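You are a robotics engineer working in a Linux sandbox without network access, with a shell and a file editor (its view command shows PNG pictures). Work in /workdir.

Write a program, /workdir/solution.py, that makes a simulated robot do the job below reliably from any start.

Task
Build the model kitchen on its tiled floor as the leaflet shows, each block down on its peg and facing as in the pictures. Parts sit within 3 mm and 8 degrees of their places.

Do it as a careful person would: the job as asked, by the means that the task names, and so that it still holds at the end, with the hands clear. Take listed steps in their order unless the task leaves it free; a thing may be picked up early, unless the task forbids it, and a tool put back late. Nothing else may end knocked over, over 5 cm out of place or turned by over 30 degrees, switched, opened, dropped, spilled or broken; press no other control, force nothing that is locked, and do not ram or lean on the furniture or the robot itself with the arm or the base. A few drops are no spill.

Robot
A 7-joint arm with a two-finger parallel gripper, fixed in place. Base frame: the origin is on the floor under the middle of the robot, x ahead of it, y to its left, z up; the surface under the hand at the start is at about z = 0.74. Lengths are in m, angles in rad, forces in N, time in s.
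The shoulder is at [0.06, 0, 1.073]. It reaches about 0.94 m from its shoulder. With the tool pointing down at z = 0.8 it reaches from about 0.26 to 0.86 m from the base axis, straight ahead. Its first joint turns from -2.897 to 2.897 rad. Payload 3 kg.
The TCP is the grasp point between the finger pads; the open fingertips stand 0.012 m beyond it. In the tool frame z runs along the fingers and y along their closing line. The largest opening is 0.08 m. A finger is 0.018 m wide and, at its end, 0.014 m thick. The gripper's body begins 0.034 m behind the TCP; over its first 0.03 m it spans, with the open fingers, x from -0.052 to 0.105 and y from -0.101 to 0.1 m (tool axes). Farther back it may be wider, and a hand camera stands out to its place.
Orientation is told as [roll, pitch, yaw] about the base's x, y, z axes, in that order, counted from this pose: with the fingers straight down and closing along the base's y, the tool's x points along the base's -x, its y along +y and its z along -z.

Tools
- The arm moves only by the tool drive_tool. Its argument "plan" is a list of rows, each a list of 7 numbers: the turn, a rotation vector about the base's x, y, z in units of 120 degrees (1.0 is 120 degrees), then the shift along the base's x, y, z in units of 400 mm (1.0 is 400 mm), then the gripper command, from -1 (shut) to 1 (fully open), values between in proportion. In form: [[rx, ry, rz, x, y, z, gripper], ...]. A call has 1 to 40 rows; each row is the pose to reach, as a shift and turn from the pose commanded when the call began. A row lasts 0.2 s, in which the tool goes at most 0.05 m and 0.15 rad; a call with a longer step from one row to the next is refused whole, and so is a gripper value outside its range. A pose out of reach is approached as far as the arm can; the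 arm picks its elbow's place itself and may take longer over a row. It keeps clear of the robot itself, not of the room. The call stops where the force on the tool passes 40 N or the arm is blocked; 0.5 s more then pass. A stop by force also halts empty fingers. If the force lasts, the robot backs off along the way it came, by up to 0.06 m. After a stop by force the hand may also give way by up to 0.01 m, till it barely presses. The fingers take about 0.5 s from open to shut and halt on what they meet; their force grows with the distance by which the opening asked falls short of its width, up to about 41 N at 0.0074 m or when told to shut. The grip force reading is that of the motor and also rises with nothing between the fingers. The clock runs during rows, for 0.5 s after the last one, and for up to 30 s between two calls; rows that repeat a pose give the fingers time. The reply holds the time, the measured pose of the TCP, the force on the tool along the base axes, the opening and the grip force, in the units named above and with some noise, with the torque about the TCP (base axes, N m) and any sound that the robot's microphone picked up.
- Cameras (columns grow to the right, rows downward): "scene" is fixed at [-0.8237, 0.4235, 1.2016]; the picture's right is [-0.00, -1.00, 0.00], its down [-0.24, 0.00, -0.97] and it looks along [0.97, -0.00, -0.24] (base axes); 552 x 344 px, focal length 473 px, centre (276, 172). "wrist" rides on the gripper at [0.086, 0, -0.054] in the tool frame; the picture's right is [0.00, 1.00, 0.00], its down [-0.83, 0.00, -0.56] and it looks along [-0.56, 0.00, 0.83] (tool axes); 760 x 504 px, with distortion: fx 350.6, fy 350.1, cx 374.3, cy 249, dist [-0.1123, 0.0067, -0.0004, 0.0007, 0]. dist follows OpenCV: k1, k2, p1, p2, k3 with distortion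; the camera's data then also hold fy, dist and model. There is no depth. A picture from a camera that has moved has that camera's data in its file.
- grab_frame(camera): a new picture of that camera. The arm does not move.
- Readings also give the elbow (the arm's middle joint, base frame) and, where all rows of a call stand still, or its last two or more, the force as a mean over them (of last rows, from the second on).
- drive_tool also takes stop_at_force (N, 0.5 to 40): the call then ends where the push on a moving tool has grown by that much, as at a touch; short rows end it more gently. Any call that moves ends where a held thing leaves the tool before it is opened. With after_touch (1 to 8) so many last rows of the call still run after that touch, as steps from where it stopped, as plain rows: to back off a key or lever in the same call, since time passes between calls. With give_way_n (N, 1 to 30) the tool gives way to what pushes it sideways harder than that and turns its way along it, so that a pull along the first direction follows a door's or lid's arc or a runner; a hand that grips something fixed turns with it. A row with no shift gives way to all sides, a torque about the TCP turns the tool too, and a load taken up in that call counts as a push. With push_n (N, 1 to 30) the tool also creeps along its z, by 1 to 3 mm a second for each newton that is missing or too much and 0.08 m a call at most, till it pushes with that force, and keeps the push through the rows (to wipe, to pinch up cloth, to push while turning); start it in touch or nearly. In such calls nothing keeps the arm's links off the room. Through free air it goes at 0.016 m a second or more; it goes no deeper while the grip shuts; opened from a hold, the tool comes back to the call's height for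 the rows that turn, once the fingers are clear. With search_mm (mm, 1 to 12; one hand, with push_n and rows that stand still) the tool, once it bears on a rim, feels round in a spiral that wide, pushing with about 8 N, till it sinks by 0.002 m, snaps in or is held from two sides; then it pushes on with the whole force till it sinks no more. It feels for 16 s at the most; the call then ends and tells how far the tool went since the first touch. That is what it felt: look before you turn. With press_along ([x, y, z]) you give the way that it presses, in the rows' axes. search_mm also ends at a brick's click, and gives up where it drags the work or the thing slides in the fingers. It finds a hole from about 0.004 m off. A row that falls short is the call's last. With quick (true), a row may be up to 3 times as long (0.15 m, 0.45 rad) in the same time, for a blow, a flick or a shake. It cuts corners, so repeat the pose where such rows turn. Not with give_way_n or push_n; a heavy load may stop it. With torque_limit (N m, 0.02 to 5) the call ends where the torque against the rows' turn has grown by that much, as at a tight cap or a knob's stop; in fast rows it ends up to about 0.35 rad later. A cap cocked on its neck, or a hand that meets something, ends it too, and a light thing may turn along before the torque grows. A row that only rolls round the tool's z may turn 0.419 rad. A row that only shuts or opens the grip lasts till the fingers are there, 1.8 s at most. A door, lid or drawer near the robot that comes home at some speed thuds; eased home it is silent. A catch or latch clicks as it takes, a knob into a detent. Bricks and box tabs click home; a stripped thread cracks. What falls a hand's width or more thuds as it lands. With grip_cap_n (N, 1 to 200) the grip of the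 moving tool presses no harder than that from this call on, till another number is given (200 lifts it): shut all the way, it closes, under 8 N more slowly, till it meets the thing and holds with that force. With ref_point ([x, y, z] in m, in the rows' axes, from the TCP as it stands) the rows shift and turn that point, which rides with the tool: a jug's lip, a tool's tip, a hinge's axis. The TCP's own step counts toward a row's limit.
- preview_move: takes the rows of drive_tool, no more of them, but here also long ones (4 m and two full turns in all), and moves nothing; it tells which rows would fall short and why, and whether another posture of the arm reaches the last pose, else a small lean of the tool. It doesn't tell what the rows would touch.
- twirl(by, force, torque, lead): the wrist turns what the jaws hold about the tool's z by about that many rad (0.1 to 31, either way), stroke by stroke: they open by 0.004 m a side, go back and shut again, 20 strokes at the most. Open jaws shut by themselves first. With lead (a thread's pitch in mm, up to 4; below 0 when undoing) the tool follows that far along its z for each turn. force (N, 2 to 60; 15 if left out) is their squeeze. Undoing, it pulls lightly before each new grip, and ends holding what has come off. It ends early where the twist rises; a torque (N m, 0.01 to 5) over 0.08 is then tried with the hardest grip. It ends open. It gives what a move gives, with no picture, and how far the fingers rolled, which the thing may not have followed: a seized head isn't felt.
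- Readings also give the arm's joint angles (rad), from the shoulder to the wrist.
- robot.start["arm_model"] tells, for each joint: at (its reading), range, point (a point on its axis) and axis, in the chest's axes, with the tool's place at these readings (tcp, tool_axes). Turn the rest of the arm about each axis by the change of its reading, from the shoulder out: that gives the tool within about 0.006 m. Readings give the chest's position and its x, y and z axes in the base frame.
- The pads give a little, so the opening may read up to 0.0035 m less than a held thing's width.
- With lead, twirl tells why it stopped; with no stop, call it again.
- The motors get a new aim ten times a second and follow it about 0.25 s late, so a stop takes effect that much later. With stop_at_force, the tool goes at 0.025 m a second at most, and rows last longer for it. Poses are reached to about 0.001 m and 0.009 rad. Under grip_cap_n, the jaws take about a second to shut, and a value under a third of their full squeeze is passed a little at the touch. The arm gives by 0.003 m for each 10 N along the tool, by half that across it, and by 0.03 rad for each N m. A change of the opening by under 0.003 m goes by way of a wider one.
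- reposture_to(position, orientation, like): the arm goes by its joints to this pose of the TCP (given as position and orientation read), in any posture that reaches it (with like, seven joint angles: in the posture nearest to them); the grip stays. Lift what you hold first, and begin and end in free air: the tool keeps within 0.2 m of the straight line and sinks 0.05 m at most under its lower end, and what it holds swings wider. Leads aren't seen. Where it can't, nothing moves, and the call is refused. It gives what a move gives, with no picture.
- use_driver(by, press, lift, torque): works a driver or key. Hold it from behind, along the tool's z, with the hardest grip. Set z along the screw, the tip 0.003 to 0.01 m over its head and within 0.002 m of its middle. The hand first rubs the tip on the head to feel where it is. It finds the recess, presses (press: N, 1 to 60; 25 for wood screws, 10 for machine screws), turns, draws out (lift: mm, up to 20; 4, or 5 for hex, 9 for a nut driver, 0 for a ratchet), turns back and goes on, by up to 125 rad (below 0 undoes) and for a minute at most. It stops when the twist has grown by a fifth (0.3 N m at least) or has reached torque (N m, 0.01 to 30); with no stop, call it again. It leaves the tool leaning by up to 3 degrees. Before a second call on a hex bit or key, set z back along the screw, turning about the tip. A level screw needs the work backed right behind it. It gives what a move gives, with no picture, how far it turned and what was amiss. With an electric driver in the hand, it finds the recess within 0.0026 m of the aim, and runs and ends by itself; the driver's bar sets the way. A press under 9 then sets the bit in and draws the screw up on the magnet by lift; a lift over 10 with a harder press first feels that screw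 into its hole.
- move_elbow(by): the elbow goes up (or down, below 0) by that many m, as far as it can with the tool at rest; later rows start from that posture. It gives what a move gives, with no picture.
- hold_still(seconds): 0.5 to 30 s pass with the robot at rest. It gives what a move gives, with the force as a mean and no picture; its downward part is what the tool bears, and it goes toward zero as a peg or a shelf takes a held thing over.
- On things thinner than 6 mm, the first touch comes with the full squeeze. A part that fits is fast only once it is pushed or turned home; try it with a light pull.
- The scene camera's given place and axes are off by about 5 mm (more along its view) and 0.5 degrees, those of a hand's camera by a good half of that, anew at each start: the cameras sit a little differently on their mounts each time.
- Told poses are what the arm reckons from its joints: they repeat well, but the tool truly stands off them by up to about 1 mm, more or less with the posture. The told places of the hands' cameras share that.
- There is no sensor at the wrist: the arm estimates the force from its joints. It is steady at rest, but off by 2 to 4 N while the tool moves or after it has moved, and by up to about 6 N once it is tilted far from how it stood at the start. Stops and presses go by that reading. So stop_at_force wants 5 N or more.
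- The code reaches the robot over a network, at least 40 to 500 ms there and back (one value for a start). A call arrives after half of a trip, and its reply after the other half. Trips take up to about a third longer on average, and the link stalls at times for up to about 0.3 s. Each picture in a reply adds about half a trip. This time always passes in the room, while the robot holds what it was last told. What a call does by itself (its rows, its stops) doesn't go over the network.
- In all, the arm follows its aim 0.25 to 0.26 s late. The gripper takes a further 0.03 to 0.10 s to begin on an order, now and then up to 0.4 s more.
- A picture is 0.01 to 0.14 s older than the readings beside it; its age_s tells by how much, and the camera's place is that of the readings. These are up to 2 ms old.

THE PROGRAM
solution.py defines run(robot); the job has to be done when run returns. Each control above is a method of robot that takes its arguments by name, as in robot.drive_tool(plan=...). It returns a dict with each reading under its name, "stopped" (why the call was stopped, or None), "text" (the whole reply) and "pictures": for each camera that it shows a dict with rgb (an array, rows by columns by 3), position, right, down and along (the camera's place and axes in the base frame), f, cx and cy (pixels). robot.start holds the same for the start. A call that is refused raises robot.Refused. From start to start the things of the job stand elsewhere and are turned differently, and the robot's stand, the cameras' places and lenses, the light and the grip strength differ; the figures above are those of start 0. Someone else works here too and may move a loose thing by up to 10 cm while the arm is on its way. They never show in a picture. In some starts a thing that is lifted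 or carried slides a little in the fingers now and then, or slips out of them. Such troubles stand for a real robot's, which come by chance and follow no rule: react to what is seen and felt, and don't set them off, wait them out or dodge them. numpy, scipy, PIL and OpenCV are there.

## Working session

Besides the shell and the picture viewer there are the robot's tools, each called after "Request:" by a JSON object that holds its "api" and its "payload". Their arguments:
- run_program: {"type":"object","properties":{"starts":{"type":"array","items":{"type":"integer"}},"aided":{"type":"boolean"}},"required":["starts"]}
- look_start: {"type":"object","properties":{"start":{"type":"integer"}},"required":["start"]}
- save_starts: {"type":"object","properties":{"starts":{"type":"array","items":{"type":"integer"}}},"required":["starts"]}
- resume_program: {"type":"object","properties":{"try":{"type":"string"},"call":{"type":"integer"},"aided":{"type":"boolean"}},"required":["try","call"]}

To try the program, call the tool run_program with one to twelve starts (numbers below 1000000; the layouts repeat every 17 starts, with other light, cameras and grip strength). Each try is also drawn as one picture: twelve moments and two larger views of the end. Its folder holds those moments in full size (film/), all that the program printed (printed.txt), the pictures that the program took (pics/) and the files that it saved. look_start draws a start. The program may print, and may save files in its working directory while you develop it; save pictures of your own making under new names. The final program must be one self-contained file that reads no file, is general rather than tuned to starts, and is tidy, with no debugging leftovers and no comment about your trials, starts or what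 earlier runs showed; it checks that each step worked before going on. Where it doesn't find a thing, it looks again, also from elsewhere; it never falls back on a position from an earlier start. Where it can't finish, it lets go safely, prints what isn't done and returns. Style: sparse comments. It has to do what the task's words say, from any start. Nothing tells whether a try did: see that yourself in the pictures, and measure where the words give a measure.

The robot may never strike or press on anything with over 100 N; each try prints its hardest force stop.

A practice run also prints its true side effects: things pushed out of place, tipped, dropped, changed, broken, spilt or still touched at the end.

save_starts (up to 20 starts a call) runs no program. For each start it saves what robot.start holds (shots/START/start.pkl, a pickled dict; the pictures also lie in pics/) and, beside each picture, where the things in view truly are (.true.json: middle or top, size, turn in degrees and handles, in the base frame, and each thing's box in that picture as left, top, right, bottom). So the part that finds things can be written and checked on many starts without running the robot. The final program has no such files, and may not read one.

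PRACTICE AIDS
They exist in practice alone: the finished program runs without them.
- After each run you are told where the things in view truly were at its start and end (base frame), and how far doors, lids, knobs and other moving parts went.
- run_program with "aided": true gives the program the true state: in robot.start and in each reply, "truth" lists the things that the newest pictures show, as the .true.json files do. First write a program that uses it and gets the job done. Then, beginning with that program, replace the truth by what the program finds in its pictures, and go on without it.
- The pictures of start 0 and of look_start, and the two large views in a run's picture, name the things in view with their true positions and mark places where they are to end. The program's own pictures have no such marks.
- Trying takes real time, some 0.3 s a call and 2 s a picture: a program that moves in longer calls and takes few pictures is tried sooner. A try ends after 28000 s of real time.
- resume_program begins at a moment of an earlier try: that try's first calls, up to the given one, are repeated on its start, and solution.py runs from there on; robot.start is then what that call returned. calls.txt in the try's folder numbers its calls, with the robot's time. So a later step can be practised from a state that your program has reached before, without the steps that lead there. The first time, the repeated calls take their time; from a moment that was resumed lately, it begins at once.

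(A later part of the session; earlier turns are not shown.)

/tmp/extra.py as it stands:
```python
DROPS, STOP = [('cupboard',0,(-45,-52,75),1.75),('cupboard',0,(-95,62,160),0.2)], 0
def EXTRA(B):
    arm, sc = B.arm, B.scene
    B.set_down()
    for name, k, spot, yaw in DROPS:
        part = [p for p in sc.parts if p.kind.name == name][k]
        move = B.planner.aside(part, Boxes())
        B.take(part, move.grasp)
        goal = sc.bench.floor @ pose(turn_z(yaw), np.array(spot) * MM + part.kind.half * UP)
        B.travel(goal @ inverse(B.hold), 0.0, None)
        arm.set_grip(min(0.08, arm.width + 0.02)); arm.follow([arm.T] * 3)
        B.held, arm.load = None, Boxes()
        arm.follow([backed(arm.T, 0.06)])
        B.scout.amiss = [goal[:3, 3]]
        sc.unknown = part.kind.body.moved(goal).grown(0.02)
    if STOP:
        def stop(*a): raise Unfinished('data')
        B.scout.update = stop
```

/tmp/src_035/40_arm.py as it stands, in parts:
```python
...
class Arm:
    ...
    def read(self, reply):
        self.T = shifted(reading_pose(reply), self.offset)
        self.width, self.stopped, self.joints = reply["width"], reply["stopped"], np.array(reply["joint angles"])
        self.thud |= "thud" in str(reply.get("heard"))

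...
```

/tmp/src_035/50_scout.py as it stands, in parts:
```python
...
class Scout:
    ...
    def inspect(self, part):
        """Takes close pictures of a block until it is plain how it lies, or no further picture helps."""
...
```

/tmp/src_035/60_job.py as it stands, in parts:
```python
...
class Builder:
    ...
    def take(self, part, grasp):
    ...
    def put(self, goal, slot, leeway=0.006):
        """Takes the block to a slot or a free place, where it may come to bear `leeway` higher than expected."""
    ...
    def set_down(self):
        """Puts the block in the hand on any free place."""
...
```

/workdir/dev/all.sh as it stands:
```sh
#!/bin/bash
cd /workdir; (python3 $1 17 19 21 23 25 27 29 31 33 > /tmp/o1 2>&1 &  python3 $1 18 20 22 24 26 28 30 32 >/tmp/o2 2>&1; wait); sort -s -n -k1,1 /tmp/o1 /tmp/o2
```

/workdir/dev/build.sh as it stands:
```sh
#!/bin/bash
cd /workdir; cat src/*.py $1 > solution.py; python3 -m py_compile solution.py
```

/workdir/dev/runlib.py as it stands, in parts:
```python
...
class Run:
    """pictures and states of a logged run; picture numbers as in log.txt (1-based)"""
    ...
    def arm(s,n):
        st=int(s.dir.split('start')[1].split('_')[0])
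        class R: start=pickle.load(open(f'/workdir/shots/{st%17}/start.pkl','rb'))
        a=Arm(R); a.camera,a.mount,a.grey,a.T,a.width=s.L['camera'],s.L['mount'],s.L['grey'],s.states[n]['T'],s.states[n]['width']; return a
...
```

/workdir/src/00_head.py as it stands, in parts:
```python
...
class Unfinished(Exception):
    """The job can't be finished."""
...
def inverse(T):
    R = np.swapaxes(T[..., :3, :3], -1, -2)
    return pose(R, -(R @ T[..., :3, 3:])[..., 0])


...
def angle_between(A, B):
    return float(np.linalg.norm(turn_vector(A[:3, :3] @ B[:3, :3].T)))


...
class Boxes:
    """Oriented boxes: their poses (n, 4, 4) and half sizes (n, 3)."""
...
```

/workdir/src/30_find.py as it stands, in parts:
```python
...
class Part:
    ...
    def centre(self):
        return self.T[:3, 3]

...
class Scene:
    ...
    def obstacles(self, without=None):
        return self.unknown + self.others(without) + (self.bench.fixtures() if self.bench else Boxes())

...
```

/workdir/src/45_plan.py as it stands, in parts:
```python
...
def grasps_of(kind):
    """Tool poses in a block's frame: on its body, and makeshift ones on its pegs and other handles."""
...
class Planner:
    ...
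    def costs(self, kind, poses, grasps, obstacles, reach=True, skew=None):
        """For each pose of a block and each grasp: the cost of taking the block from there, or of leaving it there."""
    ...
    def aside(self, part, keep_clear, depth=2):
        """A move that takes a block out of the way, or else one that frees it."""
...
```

```bash
cd /workdir && (timeout 500 python3 dev/fuzz.py 108 110 120 > /tmp/f1 2>&1 & timeout 500 python3 dev/fuzz.py 131 145 130 > /tmp/f2 2>&1; wait); cat /tmp/f1 /tmp/f2
```

```text
108 moves 14 open 7 75s wid>(107,-51):3.7/0/71 low>(107,-41):1.5/1/15 STUCK larder r=0.859 [1.     0.0007 0.0003 0.7599] 0.21113335163054683 inf
110 moves 27 open 0 61s ! isl>(360,60)P:17.1/0/0 ! lar>(590,10)SKEW:10.8/15/15 ! tap>(-399,-79)SKEW:10.9/0/0 hoo:4.3/13/15 cof>(-229,70):2.1/15/15 lar>(540,40):2.7/30/60 isl>(300,-39):1.1/15/15 isl>(-189,-69):8.8/13/0 islP:7.9/0/0 isl:4.2/0/0 tap:5.8/45/45 sca>(290,0):4.2/11/15
120 moves 30 open 0 73s ! isl>(-589,20):6.4/0/0 ! lar>(180,-69):0.7/0/0 ! fri>(100,160):1.1/15/15 ! lar>(-79,170):1.0/0/0 ! isl>(-239,110):1.1/0/0 ! sca>(220,0)SKEW:8.9/45/40 low:3.8/15/15 fri>(-229,30):0.9/0/0 low:3.1/15/0 spl:3.7/0/0 hoo>(-409,-69):4.9/60/60 ove>(-519,-69):10.5/30/30 ove>(-509,-69):4.8/30/60 isl>(60,-49):8.8/15/15 islP:6.0/0/0 isl:4.4/0/0
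131 moves 29 open 0 101s ! isl>(-292,100):5.7/0/0 ! fri>(57,170):0.8/0/0 ! lar>(267,130)SKEW:6.9/15/15 low>(-412,-9):2.3/0/0 spl:3.1/15/15 ove>(-592,-80):6.7/15/15 ove>(-192,-9):3.8/30/60 cof>(-232,-29):2.4/15/15 lar>(167,160):4.0/15/67 isl>(27,-9):6.5/0/0 islP:5.5/0/0 isl:4.0/0/0 tap>(337,120)H:4.5/0/0 sca:3.1/19/0
145 moves 12 open 9 41s ! isl>(338,100):6.7/0/0 cof>(-321,230):1.7/0/0 STUCK fridge r=0.853 [-0.001  -1.      0.0002  0.7603] 0.2151732448007606 inf
130 moves 23 open 2 54s ! isl>(-531,-80):6.3/0/0 ove>(-341,-69):7.5/15/15 ove>(-191,-9):3.5/30/60 cup>(-151,160):1.0/12/30 isl>(28,-9):6.8/0/0 islP:5.6/0/0 isl>(308,30):1.8/3/15 isl:4.3/0/0 STUCK tap r=0.848 [-0.      0.0001  1.      0.746 ] inf inf
```

```bash
cd /workdir && ls -la /tmp/o1 /tmp/o2; cat /tmp/o1 /tmp/o2 | cut -c1-260 | sort -n; cat dev/resume.py; cat dev/lib.py | head -20; head -50 runs/034_start89/calls.txt | cut -c1-110
```

```text
-rw-r--r-- 1 agent agent 1063 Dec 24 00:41 /tmp/o1
-rw-r--r-- 1 agent agent  943 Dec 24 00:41 /tmp/o2
0 44s clarity 0.42 floor 0.0 frame 0 trays 2 missing [] odd [] [(0.66, 'island un'), (0.67, 'oven'), (0.68, 'hob')]
1 57s clarity 0.42 floor 0.0 frame 0 trays 2 missing [] odd [] [(0.64, 'hood'), (0.66, 'low drawe'), (0.72, 'larder')]
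2 41s clarity 0.31 floor 0.0 frame 0 trays 2 missing [] odd [] [(0.7, 'oven'), (0.74, 'hood'), (0.74, 'island to')]
3 59s clarity 0.41 floor 0.0 frame 0 trays 2 missing [] odd [] [(0.71, 'splashbac'), (0.73, 'fridge'), (0.75, 'oven')]
4 53s clarity 0.40 floor 0.0 frame 0 trays 2 missing [] odd ['larder'] [(0.62, 'oven'), (0.71, 'hood'), (0.75, 'hob')]
5 56s clarity 0.43 floor 0.0 frame 0 trays 2 missing [] odd [] [(0.63, 'cupboard'), (0.69, 'larder'), (0.73, 'hood')]
6 37s clarity 0.41 floor 0.0 frame 0 trays 2 missing [] odd [] [(0.73, 'hood'), (0.76, 'oven'), (0.78, 'island un')]
7 47s clarity 0.43 floor 0.0 frame 0 trays 2 missing [] odd [] [(0.63, 'cupboard'), (0.72, 'hood'), (0.72, 'island un')]
8 48s clarity 0.43 floor 0.0 frame 0 trays 2 missing [] odd [] [(0.69, 'hood'), (0.74, 'oven'), (0.75, 'hob')]
9 45s clarity 0.30 floor 0.0 frame 0 trays 2 missing [] odd [] [(0.75, 'hob'), (0.76, 'fridge'), (0.76, 'hood')]
10 60s clarity 0.42 floor 0.0 frame 0 trays 2 missing [] odd [] [(0.69, 'hood'), (0.73, 'island un'), (0.74, 'island un')]
11 59s clarity 0.41 floor 0.0 frame 0 trays 2 missing [] odd [] [(0.64, 'island to'), (0.66, 'larder'), (0.7, 'island un')]
12 55s clarity 0.43 floor 0.0 frame 0 trays 2 missing [] odd [] [(0.74, 'hood'), (0.75, 'splashbac'), (0.79, 'oven')]
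13 55s clarity 0.42 floor 0.0 frame 0 trays 2 missing [] odd [] [(0.71, 'larder'), (0.71, 'oven'), (0.72, 'larder')]
14 51s clarity 0.42 floor 0.0 frame 0 trays 2 missing [] odd [] [(0.72, 'splashbac'), (0.74, 'hood'), (0.75, 'larder')]
15 56s clarity 0.42 floor 0.0 frame 0 trays 2 missing [] odd [] [(0.71, 'oven'), (0.75, 'hood'), (0.77, 'hob')]
16 40s clarity 0.41 floor 0.0 frame 0 trays 2 missing [] odd [] [(0.75, 'island un'), (0.77, 'oven'), (0.77, 'splashbac')]
"""usage: resume.py RUN PIC [extra.py] -> solution.py that takes up the logged state; prints the call to resume from"""
exec(open('dev/runlib.py').read())
import base64,subprocess
R=Run(sys.argv[1]); n=int(sys.argv[2]); st=R.states[n]
s0=pickle.load(open(f"/workdir/shots/{int(R.dir.split('start')[1])%17}/start.pkl",'rb'))
data=dict(st=st,L={k:v for k,v in R.L.items() if k!='states'},model=s0['arm_model'])
subprocess.run(['dev/build.sh','dev/logger.py'])
open('solution.py','a').write('''
import base64
_D = pickle.loads(base64.b64decode(%r))
def RESUME(B):
    st, L, arm, sc = _D['st'], _D['L'], B.arm, B.scene
    arm.camera, arm.mount, arm.grey, arm.offset = L['camera'], L['mount'], L['grey'], L['offset']
    arm.read(arm.robot.start); kinds = {s.kind.name: s.kind for s in sc.slots}
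    sc.bench = Bench.__new__(Bench)
    for k, v in L['bench'].items(): setattr(sc.bench, k, Boxes(*v) if isinstance(v, tuple) else v)
    for name, T, slot, ways, insp in st['parts']:
        p = Part(kinds[name], T); p.slot = None if slot is None else sc.slots[slot]; p.ways, p.inspected = ways, insp; sc.parts.append(p)
    B.scout.find_bench = lambda: EXTRA(B) if 'EXTRA' in globals() else None
    B.scout.surveys = 1; arm.grip = arm.width
    if st['held']:
        B.held, B.hold, arm.grip = Part(kinds[st['held']], np.eye(4)), st['hold'], 0.0
        B.held.ways = B.held.ways[:0]; B.held.inspected = True
        B.grasp = np.rec.array([(inverse(B.hold), arm.width + 0.0004, 0.4, False, False)], GRASP)[0]; arm.load = B.held.kind.boxes.moved(B.hold)
_run2 = run
def run(robot):
    class P:
        Refused = robot.Refused
        def __getattr__(self, k): return getattr(robot, k)
    p = P(); p.start = dict(robot.hold_still(seconds=0.5), arm_model=robot.start.get('arm_model', _D['model']), pictures=robot.grab_frame(camera='wrist')['pictures'])
    _run2(p)
'''%base64.b64encode(pickle.dumps(data)).decode()+(open(sys.argv[3]).read() if len(sys.argv)>3 else ''))
print('call',st['call'],'held',st['held'])
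import os
os.environ['OMP_NUM_THREADS']=os.environ['OPENBLAS_NUM_THREADS']='1'
import glob, json, pickle, sys, time
for _f in sorted(glob.glob('/workdir/src/*.py')):
    exec(compile(open(_f).read(), _f, 'exec'), globals())
np.set_printoptions(precision=4, suppress=True, linewidth=170)
def load_pic(png):
    d = json.load(open(png[:-4] + '.json')); d['rgb'] = cv2.imread(png)[:, :, ::-1].copy(); return d
def run_pics(run): return [load_pic(f) for f in sorted(glob.glob(f'/workdir/runs/{run}/pics/*wrist.png'))]
def truth(s): return json.load(open(f'/workdir/shots/{s%17}/pics/000_scene.true.json'))['things']
def sheet(ims, w):
    ims = list(ims)
    while len(ims) % w: ims.append(np.zeros_like(ims[0]))
    return np.vstack([np.hstack(ims[i:i + w]) for i in range(0, len(ims), w)])
def save(im, name='a'): cv2.imwrite(f'/workdir/pics/{name}.png', im[:, :, ::-1] if im.ndim == 3 else im)
def rectify(view, T, xr, yr, res):
    U, V = np.meshgrid(np.arange(xr[0], xr[1], res), np.arange(yr[1], yr[0], -res))
    uv = view.project(apply(T, np.stack([U, V, 0 * U], -1))).astype(np.float32)
    return cv2.remap(view.rgb, uv, None, cv2.INTER_CUBIC)
def zoom(view, p, half, n=300, pts=None):
1 4.1 s drive_tool
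2 4.1 s grab_frame
3 9.3 s drive_tool
4 9.4 s grab_frame
5 15.3 s drive_tool
6 17.2 s drive_tool
7 17.3 s grab_frame
8 22.6 s drive_tool
9 22.6 s grab_frame
10 25.1 s drive_tool
11 25.2 s grab_frame
12 28.8 s drive_tool
13 28.9 s grab_frame
14 32.2 s drive_tool
15 32.2 s grab_frame
16 37.2 s drive_tool
17 37.2 s grab_frame
18 43.7 s drive_tool
19 43.8 s grab_frame
20 46.9 s drive_tool
21 46.9 s grab_frame
22 49.9 s drive_tool
23 49.9 s grab_frame
24 54.0 s drive_tool
25 54.0 s grab_frame
26 57.3 s drive_tool
27 57.4 s grab_frame
28 62.2 s drive_tool
29 62.2 s grab_frame
30 68.8 s drive_tool
31 68.9 s grab_frame
32 72.2 s drive_tool
33 72.2 s grab_frame
34 75.3 s drive_tool
35 75.4 s grab_frame
36 79.5 s drive_tool
37 79.5 s grab_frame
38 82.9 s drive_tool
39 82.9 s grab_frame
40 117.1 s drive_tool
41 117.2 s grab_frame
42 124.9 s drive_tool
43 124.9 s grab_frame
44 125.9 s drive_tool
45 129.0 s drive_tool
46 130.0 s drive_tool
47 131.4 s drive_tool
48 132.8 s drive_tool
49 132.9 s grab_frame
50 133.9 s move_elbow
```

```bash
cd /workdir && cat > /tmp/q.py <<'EOF'
exec(open('dev/runlib.py').read())
R=Run('034_start89')
for n in sorted(R.states)[:26]:
    st=R.states[n]
    print(n,st['call'],st['held'],len(st['parts']))
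n=[n for n in sorted(R.states) if len(R.states[n]['parts'])>=17][0]
for name,T,slot,ways,insp in R.states[n]['parts']: print(name,T[:3,3],T[2,:3],np.linalg.norm(T[:2,3]-(0.06,0)))
EOF
python3 /tmp/q.py; sed -n 1,400p src/40_arm.py
```

```text
1 2 None 0
2 4 None 0
3 7 None 0
4 9 None 0
5 11 None 0
6 13 None 0
7 15 None 0
8 17 None 0
9 19 None 0
10 21 None 0
11 23 None 0
12 25 None 0
13 27 None 0
14 29 None 0
15 31 None 0
16 33 None 0
17 35 None 0
18 37 None 0
19 39 None 0
20 41 None 19
21 43 None 19
22 49 island top 18
23 52 island top 18
24 58 None 19
25 60 None 19
26 62 None 19
island top [0.5137 0.4846 0.7551] [0.0008 0.0043 1.    ] 0.6638349966659092
fridge [ 0.8067 -0.004   0.761 ] [-1.      0.0066  0.0012] 0.7467336079690381
coffee machine [0.0944 0.6141 0.7851] [-0.0058  0.0077  1.    ] 0.6150892861258007
splashback [0.1483 0.7883 0.7466] [-0.0026 -1.     -0.0085] 0.7932093237806915
wide drawer [0.223  0.6615 0.7763] [-0.0011  0.0019  1.    ] 0.6812301517987053
larder [0.8528 0.3273 0.7601] [1.     0.0039 0.0015] 0.8577179125610587
cupboard [0.342  0.6762 0.7716] [-0.0144 -0.0024  0.9999] 0.7326647150894237
island unit [0.7318 0.171  0.7761] [ 0.0003 -0.0015  1.    ] 0.6931825984741293
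island unit [0.6253 0.0467 0.7763] [-0.0066 -0.0021  1.    ] 0.567254659605457
cupboard [0.3187 0.7891 0.7622] [-0.0054 -0.0034  1.    ] 0.830376757189318
hob [0.4369 0.6118 0.7534] [0.0006 0.0217 0.9998] 0.7185440105109427
low drawer [0.1103 0.7026 0.7664] [-0.0013 -0.0077  1.    ] 0.7043819056543604
low drawer [0.2195 0.5545 0.7665] [0.0085 0.0095 0.9999] 0.5769806918112087
oven [0.2436 0.8425 0.7798] [ 0.0049 -0.3124  0.9499] 0.8623147728138507
island unit [0.7888 0.3118 0.7657] [-0.0044  0.0071  1.    ] 0.7926917149988992
hood [0.2093 0.4862 0.7679] [-0.006  -0.0019  1.    ] 0.5086409265767724
larder [0.7339 0.4108 0.8106] [0.62   0.0032 0.7846] 0.7892945536606386
scale [0.7423 0.3352 0.7495] [0.0616 0.1301 0.9896] 0.7602433528385021
tap [0.6353 0.2902 0.7568] [-0.0324  0.0049  0.9995] 0.6443177752276189


def between(A, B, step, angle):
    """Poses from A (left out) straight to B."""
    shift, w = B[:3, 3] - A[:3, 3], turn_vector(B[:3, :3] @ A[:3, :3].T)
    n = max(1, math.ceil(max(np.linalg.norm(shift) / step, np.linalg.norm(w) / angle) - 0.1))
    f = np.arange(1, n + 1)[:, None] / n
    return pose(turn(f * w) @ A[:3, :3], A[:3, 3] + f * shift)


def upper_hull(values):
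    x = np.arange(len(values))
    for i, j in itertools.combinations(x, 2):
        values = np.where((x > i) & (x < j), np.maximum(values, np.interp(x, (i, j), values[[i, j]])), values)
    return values


class Arm:
    """Moves the tool in the frame in which the hand's camera is told, which differs a little from the readings'."""

    def __init__(self, robot):
        self.robot, self.chain = robot, Chain(robot.start)
        self.grip, self.load, self.thud = WIDEST, Boxes(), False
        self.offset, self.mount, self.grey = np.zeros(3), np.eye(4), None
        self.read(robot.start)
        self.camera = inverse(self.T) @ View(robot.start["pictures"]["wrist"]).told

    def read(self, reply):
        self.T = shifted(reading_pose(reply), self.offset)
        self.width, self.stopped, self.joints = reply["width"], reply["stopped"], np.array(reply["joint angles"])
        self.thud |= "thud" in str(reply.get("heard"))

    def rows(self, poses):
        turns = turn_vector(poses[:, :3, :3] @ self.T[:3, :3].T) / math.radians(120)
        grip = np.full(len(poses), np.clip(2 * self.grip / WIDEST - 1, -1, 1))
        return np.column_stack([turns, (poses[:, :3, 3] - self.T[:3, 3]) / 0.4, grip]).tolist()

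    def steps(self, path, step=0.04):
        path = [self.T] + list(path)
        return np.concatenate([between(A, B, step, min(0.12, 4 * step)) for A, B in zip(path, path[1:])])

    def follow(self, path, step=0.04, **options):
        """Goes straight from pose to pose; False if the arm was stopped on the way or fell short."""
        todo = self.steps(path, step)
        while len(todo):
            turned = np.linalg.norm(turn_vector(todo[:40, :3, :3] @ self.T[:3, :3].T), axis=1) > 2.8
            n = int(np.argmax(turned)) if turned.any() else len(turned)
            self.read(self.robot.drive_tool(plan=self.rows(todo[:n]), **options))
            short = np.linalg.norm(self.T[:3, 3] - todo[n - 1, :3, 3]) > 0.008 or angle_between(self.T, todo[n - 1]) > 0.028
            if self.stopped or short:
                return False
            todo = todo[n:]
        return True

    def set_grip(self, opening, **options):
        self.grip = opening
        self.read(self.robot.drive_tool(plan=self.rows(self.T[None]), **options))

    def creep(self, target, step):
        """Goes slowly to a pose; False if something is in the way."""
        return any(self.follow([target], step, stop_at_force=8) or distance(self.T, target) < 0.0012 for _ in range(2))

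    def touch(self, depth):
        """Goes down until the tool meets something; True if it did."""
        self.follow([shifted(self.T, -depth * UP)], 0.0015, stop_at_force=7)
        return bool(self.stopped)

    def settle(self, target, point):
        """Corrects the tool's pose until a point that rides on it is where it should be."""
        for _ in range(3):
            error = apply(target, point) - apply(self.T, point)
            if np.linalg.norm(error[:2]) > 0.0004:
                self.follow([shifted(self.T, error)] * 2)

    def feel_for_hole(self):
        self.read(self.robot.drive_tool(plan=self.rows(np.array([self.T] * 3)), push_n=9, search_mm=4, press_along=[0, 0, -1]))

    def shape(self):
        return hand(self.width) + self.load

    def straighten(self):
        """Brings the arm back to the posture that the plans assume: the elbow up and the wrist not turned over."""
        points = self.chain.forward(self.joints[None])[1][0] - self.chain.shoulder
        if abs(unit(np.cross(points[5], UP)) @ points[3]) > 0.05:
            self.read(self.robot.move_elbow(by=0.3))
        if abs(self.joints[2]) > 1.2 or self.joints[3] < 0.5 or abs(self.joints[4]) > 1.9 or self.joints[5] < -0.35:
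            self.follow([shifted(self.T, max(self.chain.shoulder[2] - 0.03 - self.T[2, 3], 0) * UP)])
            base, _, twist, *_, roll = self.joints
            self.go_by_joints((base, 0.4, twist, 1.5, 0, 1.64 - 0.4 * math.cos(twist), roll))
            self.go_by_joints((np.clip(base + twist, -1.6, 1.6), 0.4, 0, 1.5, 0, 1.24, roll))

    def go_by_joints(self, goal):
        way = goal - self.joints
        hops = math.ceil(np.abs(way).max() / 0.9)
        for joints in self.joints + np.arange(1, hops + 1)[:, None] / hops * way:
            T = self.chain.forward(joints[None])[0][0]
            angles = Rotation.from_matrix(T[:3, :3] @ TOOL_DOWN).as_euler("xyz")
            with contextlib.suppress(self.robot.Refused):
                self.read(self.robot.reposture_to(position=T[:3, 3].tolist(), orientation=angles.tolist(), like=joints.tolist()))

    def travel(self, target, obstacles, opening, onward=None):
        """Goes clear of the obstacles to a pose, ready to go on to another; False if the arm did not get there."""
        self.straighten()
        shape = self.shape() if len(self.load) else hand(min(opening, self.width)) + fingers(max(opening, self.width))
        path = self.route(self.T, target, shape, obstacles)
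        if path is None:
            return False
        self.grip = opening
        todo = self.steps(path[np.r_[0, :len(path) - 1, -2, -1, -1]])
        beyond = between(target, target if onward is None else onward, 0.04, 0.12)
        for _ in range(4):
            gaps = self.chain.forearm_gap(self.chain.trace(self.joints, np.concatenate([todo, beyond])), obstacles)
            clear = gaps[1:] > min(0.006, gaps[0] - 0.002)
            if clear.all():
                return self.follow(todo)
            safe = int(np.clip(clear.argmin() - 4, 0, len(todo) - 1))
            if safe and not self.follow(todo[:safe]):
                break
            todo = todo[safe:]
            self.read(self.robot.move_elbow(by=0.3))
        return False

    def look(self):
        blind = fingers(self.width).moved(inverse(self.camera))
        view = View(self.robot.grab_frame(camera="wrist")["pictures"]["wrist"], self.mount, blind, self.grey)
        view.reading = shifted(self.T, -self.offset)
        return view

    def adopt(self, views, mount, grey):
        """Takes over a calibration, and finds the offset of the readings from the same views."""
        A = np.vstack([np.hstack([view.reading[:3, :3], np.eye(3)[:, :2]]) for view in views])
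        x = np.linalg.lstsq(A, np.concatenate([view.told[:3, 3] - view.reading[:3, 3] for view in views]), rcond=None)[0]
        R = Rotation.from_matrix([view.reading[:3, :3].T @ view.told[:3, :3] for view in views]).mean().as_matrix()
        self.T = shifted(self.T, np.r_[x[3:], 0] - self.offset)
        self.camera, self.offset, self.mount, self.grey = pose(R, x[:3]), np.r_[x[3:], 0], mount, grey
        for view in views:
            view.grey = grey

    def aimed(self, eyes, targets, bearings):
        """Tool poses that put the camera at the eyes, with the targets in the middle of its picture."""
        along = unit(targets - eyes)
        right = np.stack([-np.sin(bearings), np.cos(bearings), 0 * bearings], -1)
        right = unit(right - along * (along * right).sum(-1, keepdims=True))
        return pose(np.stack([right, np.cross(along, right), along], -1), eyes) @ inverse(self.camera)

    def room(self, poses, obstacles):
        """For each pose: the joints' slack, and how much more room the forearm has than it needs."""
        slack, q = self.chain.solve(poses)
        return slack, self.chain.forearm_gap(q, obstacles) - 0.012

    def space(self, T):
        """Boxes round the hand and the forearm at a pose."""
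        spots = self.chain.forearm(self.chain.solve(T[None])[1])[:, 0]
        return hand(WIDEST).moved(T) + Boxes(pose(p=spots), np.repeat(FOREARM[:, 2], 3))

    def arc(self, A, B):
        """Poses from A to B, turning the way that the wrist allows."""
        (yaw0, lean0), (yaw1, lean1) = self.chain.split(A), self.chain.split(B)
        turning = abs(yaw1 - yaw0) + np.linalg.norm(lean1 - lean0)
        f = np.linspace(0, 1, 2 + int(max(np.linalg.norm(B[:3, 3] - A[:3, 3]) / 0.03, turning / 0.115)))[:, None]
        line = pose(p=A[:3, 3] + f * (B[:3, 3] - A[:3, 3]))
        bearings = self.chain.bearing(line)
        yaws = bearings + np.linspace(yaw0 - bearings[0], yaw1 - bearings[-1], len(f))
        return line @ pose(turn(lean0 + f * (lean1 - lean0)) @ turn_z(yaws) @ TOOL_DOWN)

    def route(self, A, B, shape, obstacles, margin=0.014):
        """The lowest clear way from A to B for a shape that rides on the tool, or None."""
        line = self.arc(A, B)
        lifts = np.r_[0:0.06:0.01, 0.06:0.4:0.02]
        lifted = shifted(line[:, None], lifts[:, None] * UP)
        gaps = shape.clearance(lifted.reshape(-1, 4, 4), obstacles, margin).reshape(len(line), -1)
        near_end = np.linalg.norm(line[:, None, :3, 3] - line[[0, -1], :3, 3], axis=2) / 0.05
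        near_end = near_end + np.linalg.norm(line[:, None, :2, 0] - line[[0, -1], :2, 0], axis=2) / 0.5
        wanted = np.minimum(margin, (gaps[[0, -1], 0] + near_end * margin).min(1))
        blocked = gaps < wanted[:, None] - 0.002
        heights = np.where(blocked, lifts + np.gradient(lifts), 0).max(1)
        heights = upper_hull(line[:, 2, 3] + ndimage.maximum_filter1d(heights, 3)) - line[:, 2, 3]
        for end in (0, -1):
            if gaps[end, lifts <= heights[end]].min() < min(gaps[end, 0], 0.003) - 0.002:
                return None
        inward = unit((self.chain.shoulder - line[:, :3, 3]) * (1, 1, 0)) * np.sin(np.linspace(0, math.pi, len(line)))[:, None]
        for rise, pull in ((0, 0), (0.05, 0), (0.1, 0), (0.05, 0.06), (0.1, -0.06), (0.12, 0.12), (0.2, 0), (0.2, -0.12)):
            path = shifted(line, (heights + rise)[:, None] * UP + pull * inward)
            slack, gap = self.room(path, obstacles)
            clear = not pull or (shape.clearance(path, obstacles, margin) >= wanted - 0.002).all()
            if clear and slack.min() >= min(0.05, *slack[[0, -1]]) - 0.004 > -0.03 and gap.min() > min(0, *gap[[0, -1]]) - 0.005:
                return np.concatenate([path, B[None]])
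        return None
```

```bash
cd /workdir && cat src/50_scout.py
```

```text
# ---------------------------------------------------------------- looking

WHOLE_BENCH = (-0.72, -0.24), (0.78, 0.42)
# Where the camera stands, where it looks and how it is swung: round the floor, and over one half of the bench.
ROUND_FLOOR = (((0.17, 0, 0.27), math.pi), ((-0.17, 0, 0.27), 0),
               ((0, -0.05, 0.28), math.pi / 2), ((0, -0.16, 0.24), math.pi / 2))
SURVEY = (((0.08, 0.02, 0.3), (0.3, 0.08, 0), 1.3), ((0.22, 0.14, 0.35), (0.24, 0.18, 0), 0),
          ((0.44, 0.14, 0.35), (0.45, 0.18, 0), 0), ((0.6, 0.0, 0.33), (0.42, 0.06, 0), -1.2),
          ((0.44, -0.17, 0.33), (0.46, 0.0, 0), 0), ((0.22, -0.19, 0.33), (0.24, -0.02, 0), 0))
FACES = list(itertools.product(range(3), (-1, 1)))


class Scout:
    """Takes the pictures that keep the scene up to date. `amiss` lists the spots that want a new look."""

    def __init__(self, arm, scene):
        self.arm, self.scene, self.amiss, self.surveys = arm, scene, [], 0

    def keep_high(self, level):
        """Keeps the hand above the tallest block, wherever that may stand, and above what may lie on the kitchen."""
        arm = self.arm
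        self.scene.unknown = Boxes(pose(p=(0, 0, level)), (2, 2, 0.15)) + solids(self.scene.built()).grown(0.045 * UP)
        lowest = apply(arm.T, hand(arm.grip).corners())[:, 2].min()
        if lowest < level + 0.17:
            arm.follow([shifted(arm.T, (level + 0.17 - lowest) * UP)])
        arm.grip = WIDEST

    def look_from_any(self, poses):
        """A picture from the first of these poses that the arm can get to, or None."""
        arm, obstacles = self.arm, self.scene.obstacles()
        slack, gap = arm.room(poses, obstacles)
        for T in poses[(slack > 0.1) & (gap > 0) & (hand(WIDEST).clearance(poses, obstacles) > 0.018)][:8]:
            if arm.travel(T, obstacles, WIDEST):
                return arm.look()
        return None

    def look_from(self, frame, eye, target, bearing):
        """A picture from as near to the wanted place as the arm can get."""
        arm, eye, target = self.arm, apply(frame, eye), apply(frame, target)
        pull, swing, rise = grid(np.arange(-0.06, 0.25, 0.02), np.arange(-1.2, 1.3, 0.3), (0, 0.025, 0.05)).reshape(-1, 3).T
        eyes = eye + pull[:, None] * unit((arm.chain.shoulder - eye) * (1, 1, 0)) + rise[:, None] * UP
        poses = arm.aimed(eyes, target, heading(frame) + bearing + swing)
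        return self.look_from_any(poses[np.argsort(np.abs(pull) + 0.06 * np.abs(swing) + rise)]) or arm.look()

    def find_bench(self):
        arm, scene = self.arm, self.scene
        level, bearing = BENCH_HEIGHT - TABLE_LEVEL, arm.chain.bearing(arm.T)
        self.keep_high(level + MAT_LEVEL)
        for swing in (0, -0.5, 0.5, -1.0, 1.0, -1.5, 1.5):
            frame = pose(turn_z(np.clip(bearing + swing, -1.7, 1.7)), (*arm.chain.shoulder[:2], level))
            floor, clarity = find_floor(self.look_from(frame, (0.40, 0, 0.42), (0.49, 0, 0), 0), level)
            if clarity > 0.08:
                break
        else:
            raise Unfinished("the tiled floor was not found")
        facing = floor @ pose(turn_z(math.pi * (floor[:3, 1] @ (floor[:3, 3] - arm.chain.shoulder) < 0)))
        views = [self.look_from(facing, eye, (0, 0, 0), bearing) for eye, bearing in ROUND_FLOOR]
        floor, mount = calibrate(views, floor)
        arm.adopt(views, mount, floor_grey(views, floor))
        scene.bench = bench = Bench(views, floor, arm.chain.shoulder)
        views.append(self.look_from(bench.frame, (0, 0.0, 0.3), (0, 0.29, 0.08), math.pi / 2))
        bench.find_leaflet(views[3:])
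        views += self.survey()
        bench.find_leaflet(views)
        bench.find_surroundings(views)
        self.update(views, *WHOLE_BENCH)
        if scene.missing():
            self.update(self.survey(), *WHOLE_BENCH)

    def survey(self):
        """Pictures of the whole bench, from other places each time."""
        frame = self.scene.bench.frame
        shift = 0.05 * min(self.surveys, 1) * np.array([math.cos(2.4 * self.surveys), math.sin(2.4 * self.surveys), 0])
        self.surveys += 1
        self.keep_high(frame[2, 3])
        views = [self.look_from(frame, shift + (0, 0.08, 0.33), (0, 0.13, 0), math.pi / 2)]
        for side, (eye, target, swing) in itertools.product((-1, 1), SURVEY):
            mirror = np.array([side, 1, 1])
            views.append(self.look_from(frame, shift + mirror * eye, mirror * target, math.pi / 2 - side * swing))
        return views

    def recover(self):
        """Looks round the spot where something is amiss, and over the whole bench if a block stays missing."""
        frame, spot = self.scene.bench.frame, self.amiss[-1]
        x, y, _ = apply(inverse(frame), spot)
        self.keep_high(frame[2, 3])
        views = [self.look_from(frame, (x + dx, min(y + dy, 0.16), 0.3), (x, y, 0), math.pi / 2 + swing)
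                 for dx, dy, swing in ((-0.16, 0, -1.0), (-0.06, -0.14, 0), (0.06, -0.14, 0), (0.16, 0, 1.0), (0, 0.07, 0))]
        self.amiss = [other for other in self.amiss if np.linalg.norm((other - spot)[:2]) > 0.1]
        self.follow_floor(views)
        self.update(views, np.maximum((x - 0.24, y - 0.24), WHOLE_BENCH[0]), np.minimum((x + 0.24, y + 0.24), WHOLE_BENCH[1]))
        if self.scene.missing() and not self.amiss:
            self.update(self.survey(), *WHOLE_BENCH)

    def follow_floor(self, views):
        """Finds the tiled floor anew, with what is built on it, if it has been shifted."""
        scene, floor = self.scene, self.scene.bench.floor
        outline, others, views = scene.outline(), solids(scene.loose()), nearest_views(views, floor[:3, 3], 5)
        if len(views) < 3:
            return

        def rated(T, reaches):
            T = fit(outline, T, views, others, reaches, SNUG * SLIDING)
            return agreement(outline, T, views, others)[0], T

        share, found = rated(floor, (5, 3, 2))
        if share < 0.4:
            shifts = np.arange(-0.12, 0.121, 0.006)
            poses = twisted(floor, grid(shifts, shifts, [0], [0], [0], np.arange(-0.6, 0.61, 0.04)).reshape(-1, 6), floor[:3, 3])
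            scores = rough_score(FLOOR.halves[0], views, poses @ FLOOR.poses[0])
            other = max((rated(T, (10, 7, 5, 3, 2)) for T in poses[np.argsort(-scores)[:30]]), key=lambda pair: pair[0])
            found = other[1] if other[0] > share + 0.15 else floor
        if distance(found, floor) > 0.0025 or angle_between(found, floor) > 0.02:
            scene.bench.floor = found
            for part in scene.built():
                part.T = found @ inverse(floor) @ part.T

    def update(self, views, low, high):
        """Drops the blocks that are no longer where they were, and searches a part of the bench for the missing ones."""
        scene, bench = self.scene, self.scene.bench
        scene.parts = [part for part in scene.parts if not self.absent(part, views)]
        kinds = [kind for kind in scene.missing() if kind not in SMALL]
        found = Search(bench, views, low, high).find(kinds, scene.parts) if kinds else []
        scene.parts += found
        for part in found:
            near = nearest_views(views, part.centre, 8)
            part.T = refit(part, near[:6], scene.occluders(part), bench)[0]
            orient(part, near, scene.occluders(part), close=False)
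            part.views = near[1::-1]
        for kind in SMALL:
            if kind in scene.missing():
                spots = leftovers(bench, views, scene.parts, low, high, 0.012)[:6]
                fits = sorted((find_small(kind, spot, bench, views, scene.parts) for spot in spots), key=lambda pair: -pair[0])
                scene.parts += [part for rating, part in fits[:1] if rating > 0.92 - 0.02 * self.surveys]
        scene.unknown = Boxes()

    def absent(self, part, views, held=Boxes()):
        outline, others = part.kind.outline, self.scene.occluders(part) + held
        views = nearest_views(views, part.centre, 3)
        share, amount = agreement(outline, fit(outline, part.T, views, others, (5, 3, 2), 1.5 * TIGHT), views, others)
        return amount > 0.15 * outline.size * len(views) and share < (0.2 if part.slot else 0.3)

    def lose(self, part, why):
        self.scene.parts.remove(part)
        self.amiss.append(part.centre)
        raise Mishap(f"the {part.kind.name} {why}")

    def watch(self, view, spot, held=Boxes()):
        """Checks that the loose blocks round a spot are still where they were."""
        for part in self.scene.loose():
            if np.linalg.norm(part.centre - spot) < 0.16 and self.absent(part, [view], held):
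                self.lose(part, "is no longer where it was")

    def track(self, part, view):
        """Refines a block's pose on a close picture."""
        outline, others, bench = part.kind.outline, self.scene.occluders(part), self.scene.bench
        if len(outline.visible(view, part.T, others)[0]) < 0.1 * outline.size:
            return
        T, share = refit(part, [view], others, bench)
        unmoved = agreement(outline, fit(outline, part.T, [view], others, (5, 3, 2), TIGHT), [view], others)[0]
        if max(share, unmoved) < 0.4:
            self.lose(part, "is not where it was")
        if share > unmoved + 0.1:
            part.T, part.views = T, []
        part.views = part.views[-2:] + [view]
        part.T = refit(part, part.views, others, bench)[0]

    def close_look(self, part, views):
        """A close picture of the faces that may be the block's front and have not been seen well, or None."""
        arm, kind, others = self.arm, part.kind, self.scene.occluders(part)
        normals = np.array([sign * part.T[:3, axis] for axis, sign in FACES])
        points = np.array([apply(part.T, face_points(kind.half, axis, sign, (-0.7, 0, 0.7))) for axis, sign in FACES])

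        def quality(eye):
            sight = eye - points.mean(1)
            shown = 1 - others.hide(eye, points.reshape(-1, 3)).reshape(6, -1).mean(1)
            facing = np.clip(((unit(sight) * normals).sum(1) - 0.22) / 0.45, 0, 1) ** (1 if len(views) < 2 else 3)
            return facing * shown ** 2 / np.maximum(np.linalg.norm(sight, axis=1), 0.15)

        fronts = np.array([-(part.T @ Q)[:3, 1] for Q in [np.eye(4)] + part.rivals])
        wanted = np.where((normals @ fronts.T > 0.9).any(1), 1.0, 0.25) / (1 + 0.6 * sum(quality(view.eye) for view in views))
        places = grid((0.15, 0.19, 0.24, 0.3), np.radians((26, 36, 48, 62)), np.arange(16) * math.pi / 8)
        away, elevation, azimuth = places.reshape(-1, 3).T
        along = np.column_stack([np.cos(elevation) * np.cos(azimuth), np.cos(elevation) * np.sin(azimuth), -np.sin(elevation)])
        eyes = part.centre - away[:, None] * along
        poses = arm.aimed(eyes, part.centre, azimuth)
        turning = np.abs(arm.chain.split(poses)[0] - arm.chain.split(arm.T)[0])
        gains = np.array([quality(eye) @ wanted for eye in eyes]) * (1 - 0.04 * turning)
        for view in views:
            gains *= np.minimum(np.linalg.norm(eyes - view.eye, axis=1) / 0.1, 1)
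        return self.look_from_any(poses[np.argsort(-gains)][:(gains > 0).sum()])

    def inspect(self, part):
        """Takes close pictures of a block until it is plain how it lies, or no further picture helps."""
        scene, views = self.scene, []
        part.inspections += 1
        while len(views) < 6:
            view = self.close_look(part, views)
            if view is None:
                break
            views.append(view)
            others = scene.occluders(part)
            if part.kind not in SMALL or len(views) > 3:
                self.track(part, view)
                orient(part, [view], others, close=True)
            elif len(views) == 3:
                part.T, share = refind_small(part, scene.bench, views, [other for other in scene.parts if other is not part])
                if share < 0.35:
                    self.lose(part, "is not where it was")
                part.ways, part.views = Part(part.kind, part.T).ways, list(views)
                orient(part, views, others, close=True)
            else:
                continue
            if not part.rivals:
                break
        part.inspected = True

    def locate(self, slot, view, hiding):
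        """A slot's pose as one picture shows it, by the kitchen round it and by the block below."""
        scene, floor = self.scene, self.scene.bench.floor
        others = hiding + solids(scene.loose())
        outline = scene.outline().near(slot.T[:3, 3] - slot.kind.half * UP, 0.13)
        seen = fit(outline, floor, [view], others, (7, 5, 3, 2), np.repeat([0.0015, 0.005], 3))
        share, amount = agreement(outline, seen, [view], others)
        if share < 0.25 and amount > 60:
            self.amiss.append(floor[:3, 3])
            raise Mishap("the kitchen is not where it was")
        if slot.on is None:
            return seen @ slot.T
        others += solids(part for part in scene.built() if part.slot is not slot.on)
        play = np.array([3e-4, 3e-4, 1e-4, 1e-3, 1e-3, 0.01])
        below = fit(slot.on.kind.outline, seen @ slot.on.T, [view], others, (3, 2, 2), play)
        return below @ inverse(slot.on.T) @ slot.T

    def aligned(self, slot, view):
        """The picture with its camera's place corrected, so that it shows the slot just where the scene has it."""
        return view.within(self.locate(slot, view, Boxes()) @ inverse(self.scene.place(slot)))

    def misfit(self, part, views):
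        """A block's pose on or round its peg, how well the pictures bear that out, and how far its edges are off."""
        kind, others = part.kind, self.scene.occluders(part)
        in_sight = agreement(kind.marked, part.T, views, others)[1] + 1

        def rated(T, play):
            T = fit(kind.marked, T, views, others, (8, 5, 3, 2), play)
            share, amount = agreement(kind.marked, T, views, others)
            return share * min(1.0, 1.1 * amount / in_sight), T

        share, T = rated(part.T, np.repeat([0.001, 0.02], 3))
        if share < 0.7:
            lean = min(0.2, 0.003 / kind.half[:2].min())
            steps = np.random.default_rng(0).normal((0, 0, 0.003, 0, 0, 0), (0.003, 0.003, 0.0015, lean, lean, 0.1), (80, 6))
            other = max((rated(twisted(part.T, step, part.centre), SNUG) for step in steps), key=lambda pair: pair[0])
            share, T = other if other[0] > share + 0.1 else (share, T)
        seen = kind.marked.points[np.concatenate([kind.marked.visible(view, T, others)[0] for view in views])]
        return T, share, np.linalg.norm(apply(T, seen) - apply(part.T, seen), axis=1).max(initial=0)

    def verify(self, part, slot, views):
        """Checks that a block sits in its slot, on closer pictures if these leave doubt."""
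        scene, views = self.scene, [self.aligned(slot, view) for view in views]
        part.T = min(scene.place(slot) @ part.kind.likenesses, key=lambda T: angle_between(T, part.T))
        for looks in range(3):
            T, share, off = self.misfit(part, views)
            view = self.close_look(part, views) if looks < 2 and (share < 0.55 or off > 0.0028) else None
            if view is None:
                break
            views = views[:3 if looks else 1] + [self.aligned(slot, view)]
        if share > 0.35 and off < 0.0035:
            part.slot = slot
            return
        scene.unseat(part)
        if share <= 0.35:
            self.lose(part, "has left its place")
        part.T = T
        raise Mishap(f"the {part.kind.name} does not sit right")

    def check_kitchen(self):
        """Looks over the finished kitchen; True if the uppermost blocks, and so all, are still in their places."""
        scene = self.scene
        self.keep_high(scene.bench.frame[2, 3])
        views = [self.look_from(scene.bench.floor, (x, -0.13, 0.27), (0.2 * x, 0.02, 0.05), math.pi / 2 + 4 * x)
                 for x in (0, -0.13, 0.13)]
        scene.unknown = Boxes()
        for part in scene.uppermost():
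            self.verify(part, part.slot, views)
        return True
```

```bash
cd /workdir && cat > /tmp/extra_tip.py <<'EOF'

def EXTRA(B):
    P, sc = B.planner, B.scene
    plain = Planner.takings
    for name, near in (('fridge', (0.8067, -0.004)), ('larder', (0.8528, 0.3273)), ('scale', (0.7423, 0.3352))):
        part = min((p for p in sc.parts if p.kind.name == name), key=lambda p: np.linalg.norm(p.centre[:2] - near))
        if not part.inspected: B.scout.inspect(part)
        def forced(self, p):
            if p is not part: return plain(self, p)
            for p.skew in ((0, .33), (0, -.33), (0, .2), (0, -.2)):
                found = self.costs(p.kind, p.T[None], grasps_of(p.kind), sc.obstacles(p), skew=p.skew)[0]
                if np.isfinite(found).any(): break
            return found
        Planner.takings = forced
        move = P.aside(part, Boxes(), 0)
        Planner.takings = plain
        print('MOVE', name, part.skew, move and (round(move.cost, 2), move.grasp.width, move.grasp.contact))
        if not move: continue
        try:
            before = part.T
            B.take(move.part, move.grasp)
            d = inverse(inverse(move.grasp.pose)) @ B.hold
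            print('held: width', B.arm.width, 'hold off mm', np.round((B.hold - inverse(move.grasp.pose))[:3, 3] * 1000, 1), 'angle', round(angle_between(B.hold, inverse(move.grasp.pose)), 3))
            B.put(move.goal, move.slot)
            print('put', np.round(part.T[:3, 3], 4), np.round(part.T[2, :3], 3), 'goal', np.round(move.goal[:3, 3], 4))
        except Mishap as m:
            print('MISHAP', m)
            if B.held: B.set_down()
    raise Unfinished('test over')
EOF
python3 dev/resume.py 034_start89 20 /tmp/extra_tip.py
```

```text
call 41 held None
```

Request:
{"api": "resume_program", "payload": {"try": "034_start89", "call": 41}}

```text
start 89: the program ran to its end; ended at 210 s after 41 calls; force stops 0; side effects: none; picture: runs/036_start89/film.png
truly, at the start (base frame, m): model floor middle [0.402, 0.373, 0.76], turned -45.0 degrees; wide drawer block middle [0.223, 0.663, 0.779], turned -67.0 degrees; hob worktop block middle [0.436, 0.612, 0.758], turned -27.0 degrees; splashback block middle [0.146, 0.792, 0.747], turned 52.0 degrees; cooker hood block middle [0.209, 0.488, 0.775], turned -35.0 degrees; low drawer block middle [0.219, 0.556, 0.769], turned 22.0 degrees; double oven block middle [0.245, 0.844, 0.783], turned -44.0 degrees; top cupboard block middle [0.342, 0.677, 0.772], turned -106.0 degrees; tall larder block middle [0.852, 0.329, 0.76], turned 57.0 degrees; low drawer block middle [0.11, 0.704, 0.769], turned 115.0 degrees; coffee machine block middle [0.094, 0.616, 0.788], turned 116.0 degrees; top cupboard block middle [0.319, 0.79, 0.762], turned -140.0 degrees; tall larder block middle [0.734, 0.411, 0.81], turned -145.0 degrees; tall fridge block middle [0.806, -0.003, 0.76], turned 140.0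 degrees; island unit block middle [0.788, 0.313, 0.768], turned -122.0 degrees; island unit block middle [0.624, 0.049, 0.778], turned 172.0 degrees
truly, at the end (base frame, m): model floor middle [0.402, 0.373, 0.76], turned -45.0 degrees; wide drawer block middle [0.223, 0.663, 0.779], turned -67.0 degrees; hob worktop block middle [0.436, 0.612, 0.758], turned -27.0 degrees; splashback block middle [0.146, 0.792, 0.747], turned 52.0 degrees; cooker hood block middle [0.209, 0.488, 0.775], turned -35.0 degrees; low drawer block middle [0.219, 0.556, 0.769], turned 22.0 degrees; double oven block middle [0.245, 0.844, 0.783], turned -44.0 degrees; top cupboard block middle [0.342, 0.677, 0.772], turned -106.0 degrees; tall larder block middle [0.852, 0.329, 0.76], turned 57.0 degrees; low drawer block middle [0.11, 0.704, 0.769], turned 115.0 degrees; coffee machine block middle [0.094, 0.616, 0.788], turned 116.0 degrees; top cupboard block middle [0.319, 0.79, 0.762], turned -140.0 degrees; tall larder block middle [0.734, 0.411, 0.81], turned -145.0 degrees; tall fridge block middle [0.602, 0.174, 0.823], turned 137.0 degrees; island unit block middle [0.788, 0.313, 0.768], turned -122.0 degrees; island unit block middle [0.624, 0.049, 0.778], turned 172.0 degrees
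MOVE fridge (0, 0.33) (np.float64(3.13), np.float64(0.04), np.float64(1.0))
held: width 0.0399 hold off mm [-1.2 -0.1  4.5] angle 0.007
put [0.6014 0.1738 0.8234] [ 0.    -0.002  1.   ] goal [0.5944 0.1821 0.8255]
MOVE larder (0, -0.2) None
MOVE scale (0, -0.2) None
Stopped: test over. Not in place: wide drawer, low drawer, low drawer, hob, splashback, hood, oven, coffee machine, cupboard, cupboard, fridge, larder, larder, island unit, island unit, island unit, island top, tap, scale.
t=210 cpu=16 pics=12 open=19
```

```bash
cd /workdir && dev/build.sh "" && timeout 570 dev/all.sh dev/plan.py | cut -c1-300
```

```text
(no output)
```

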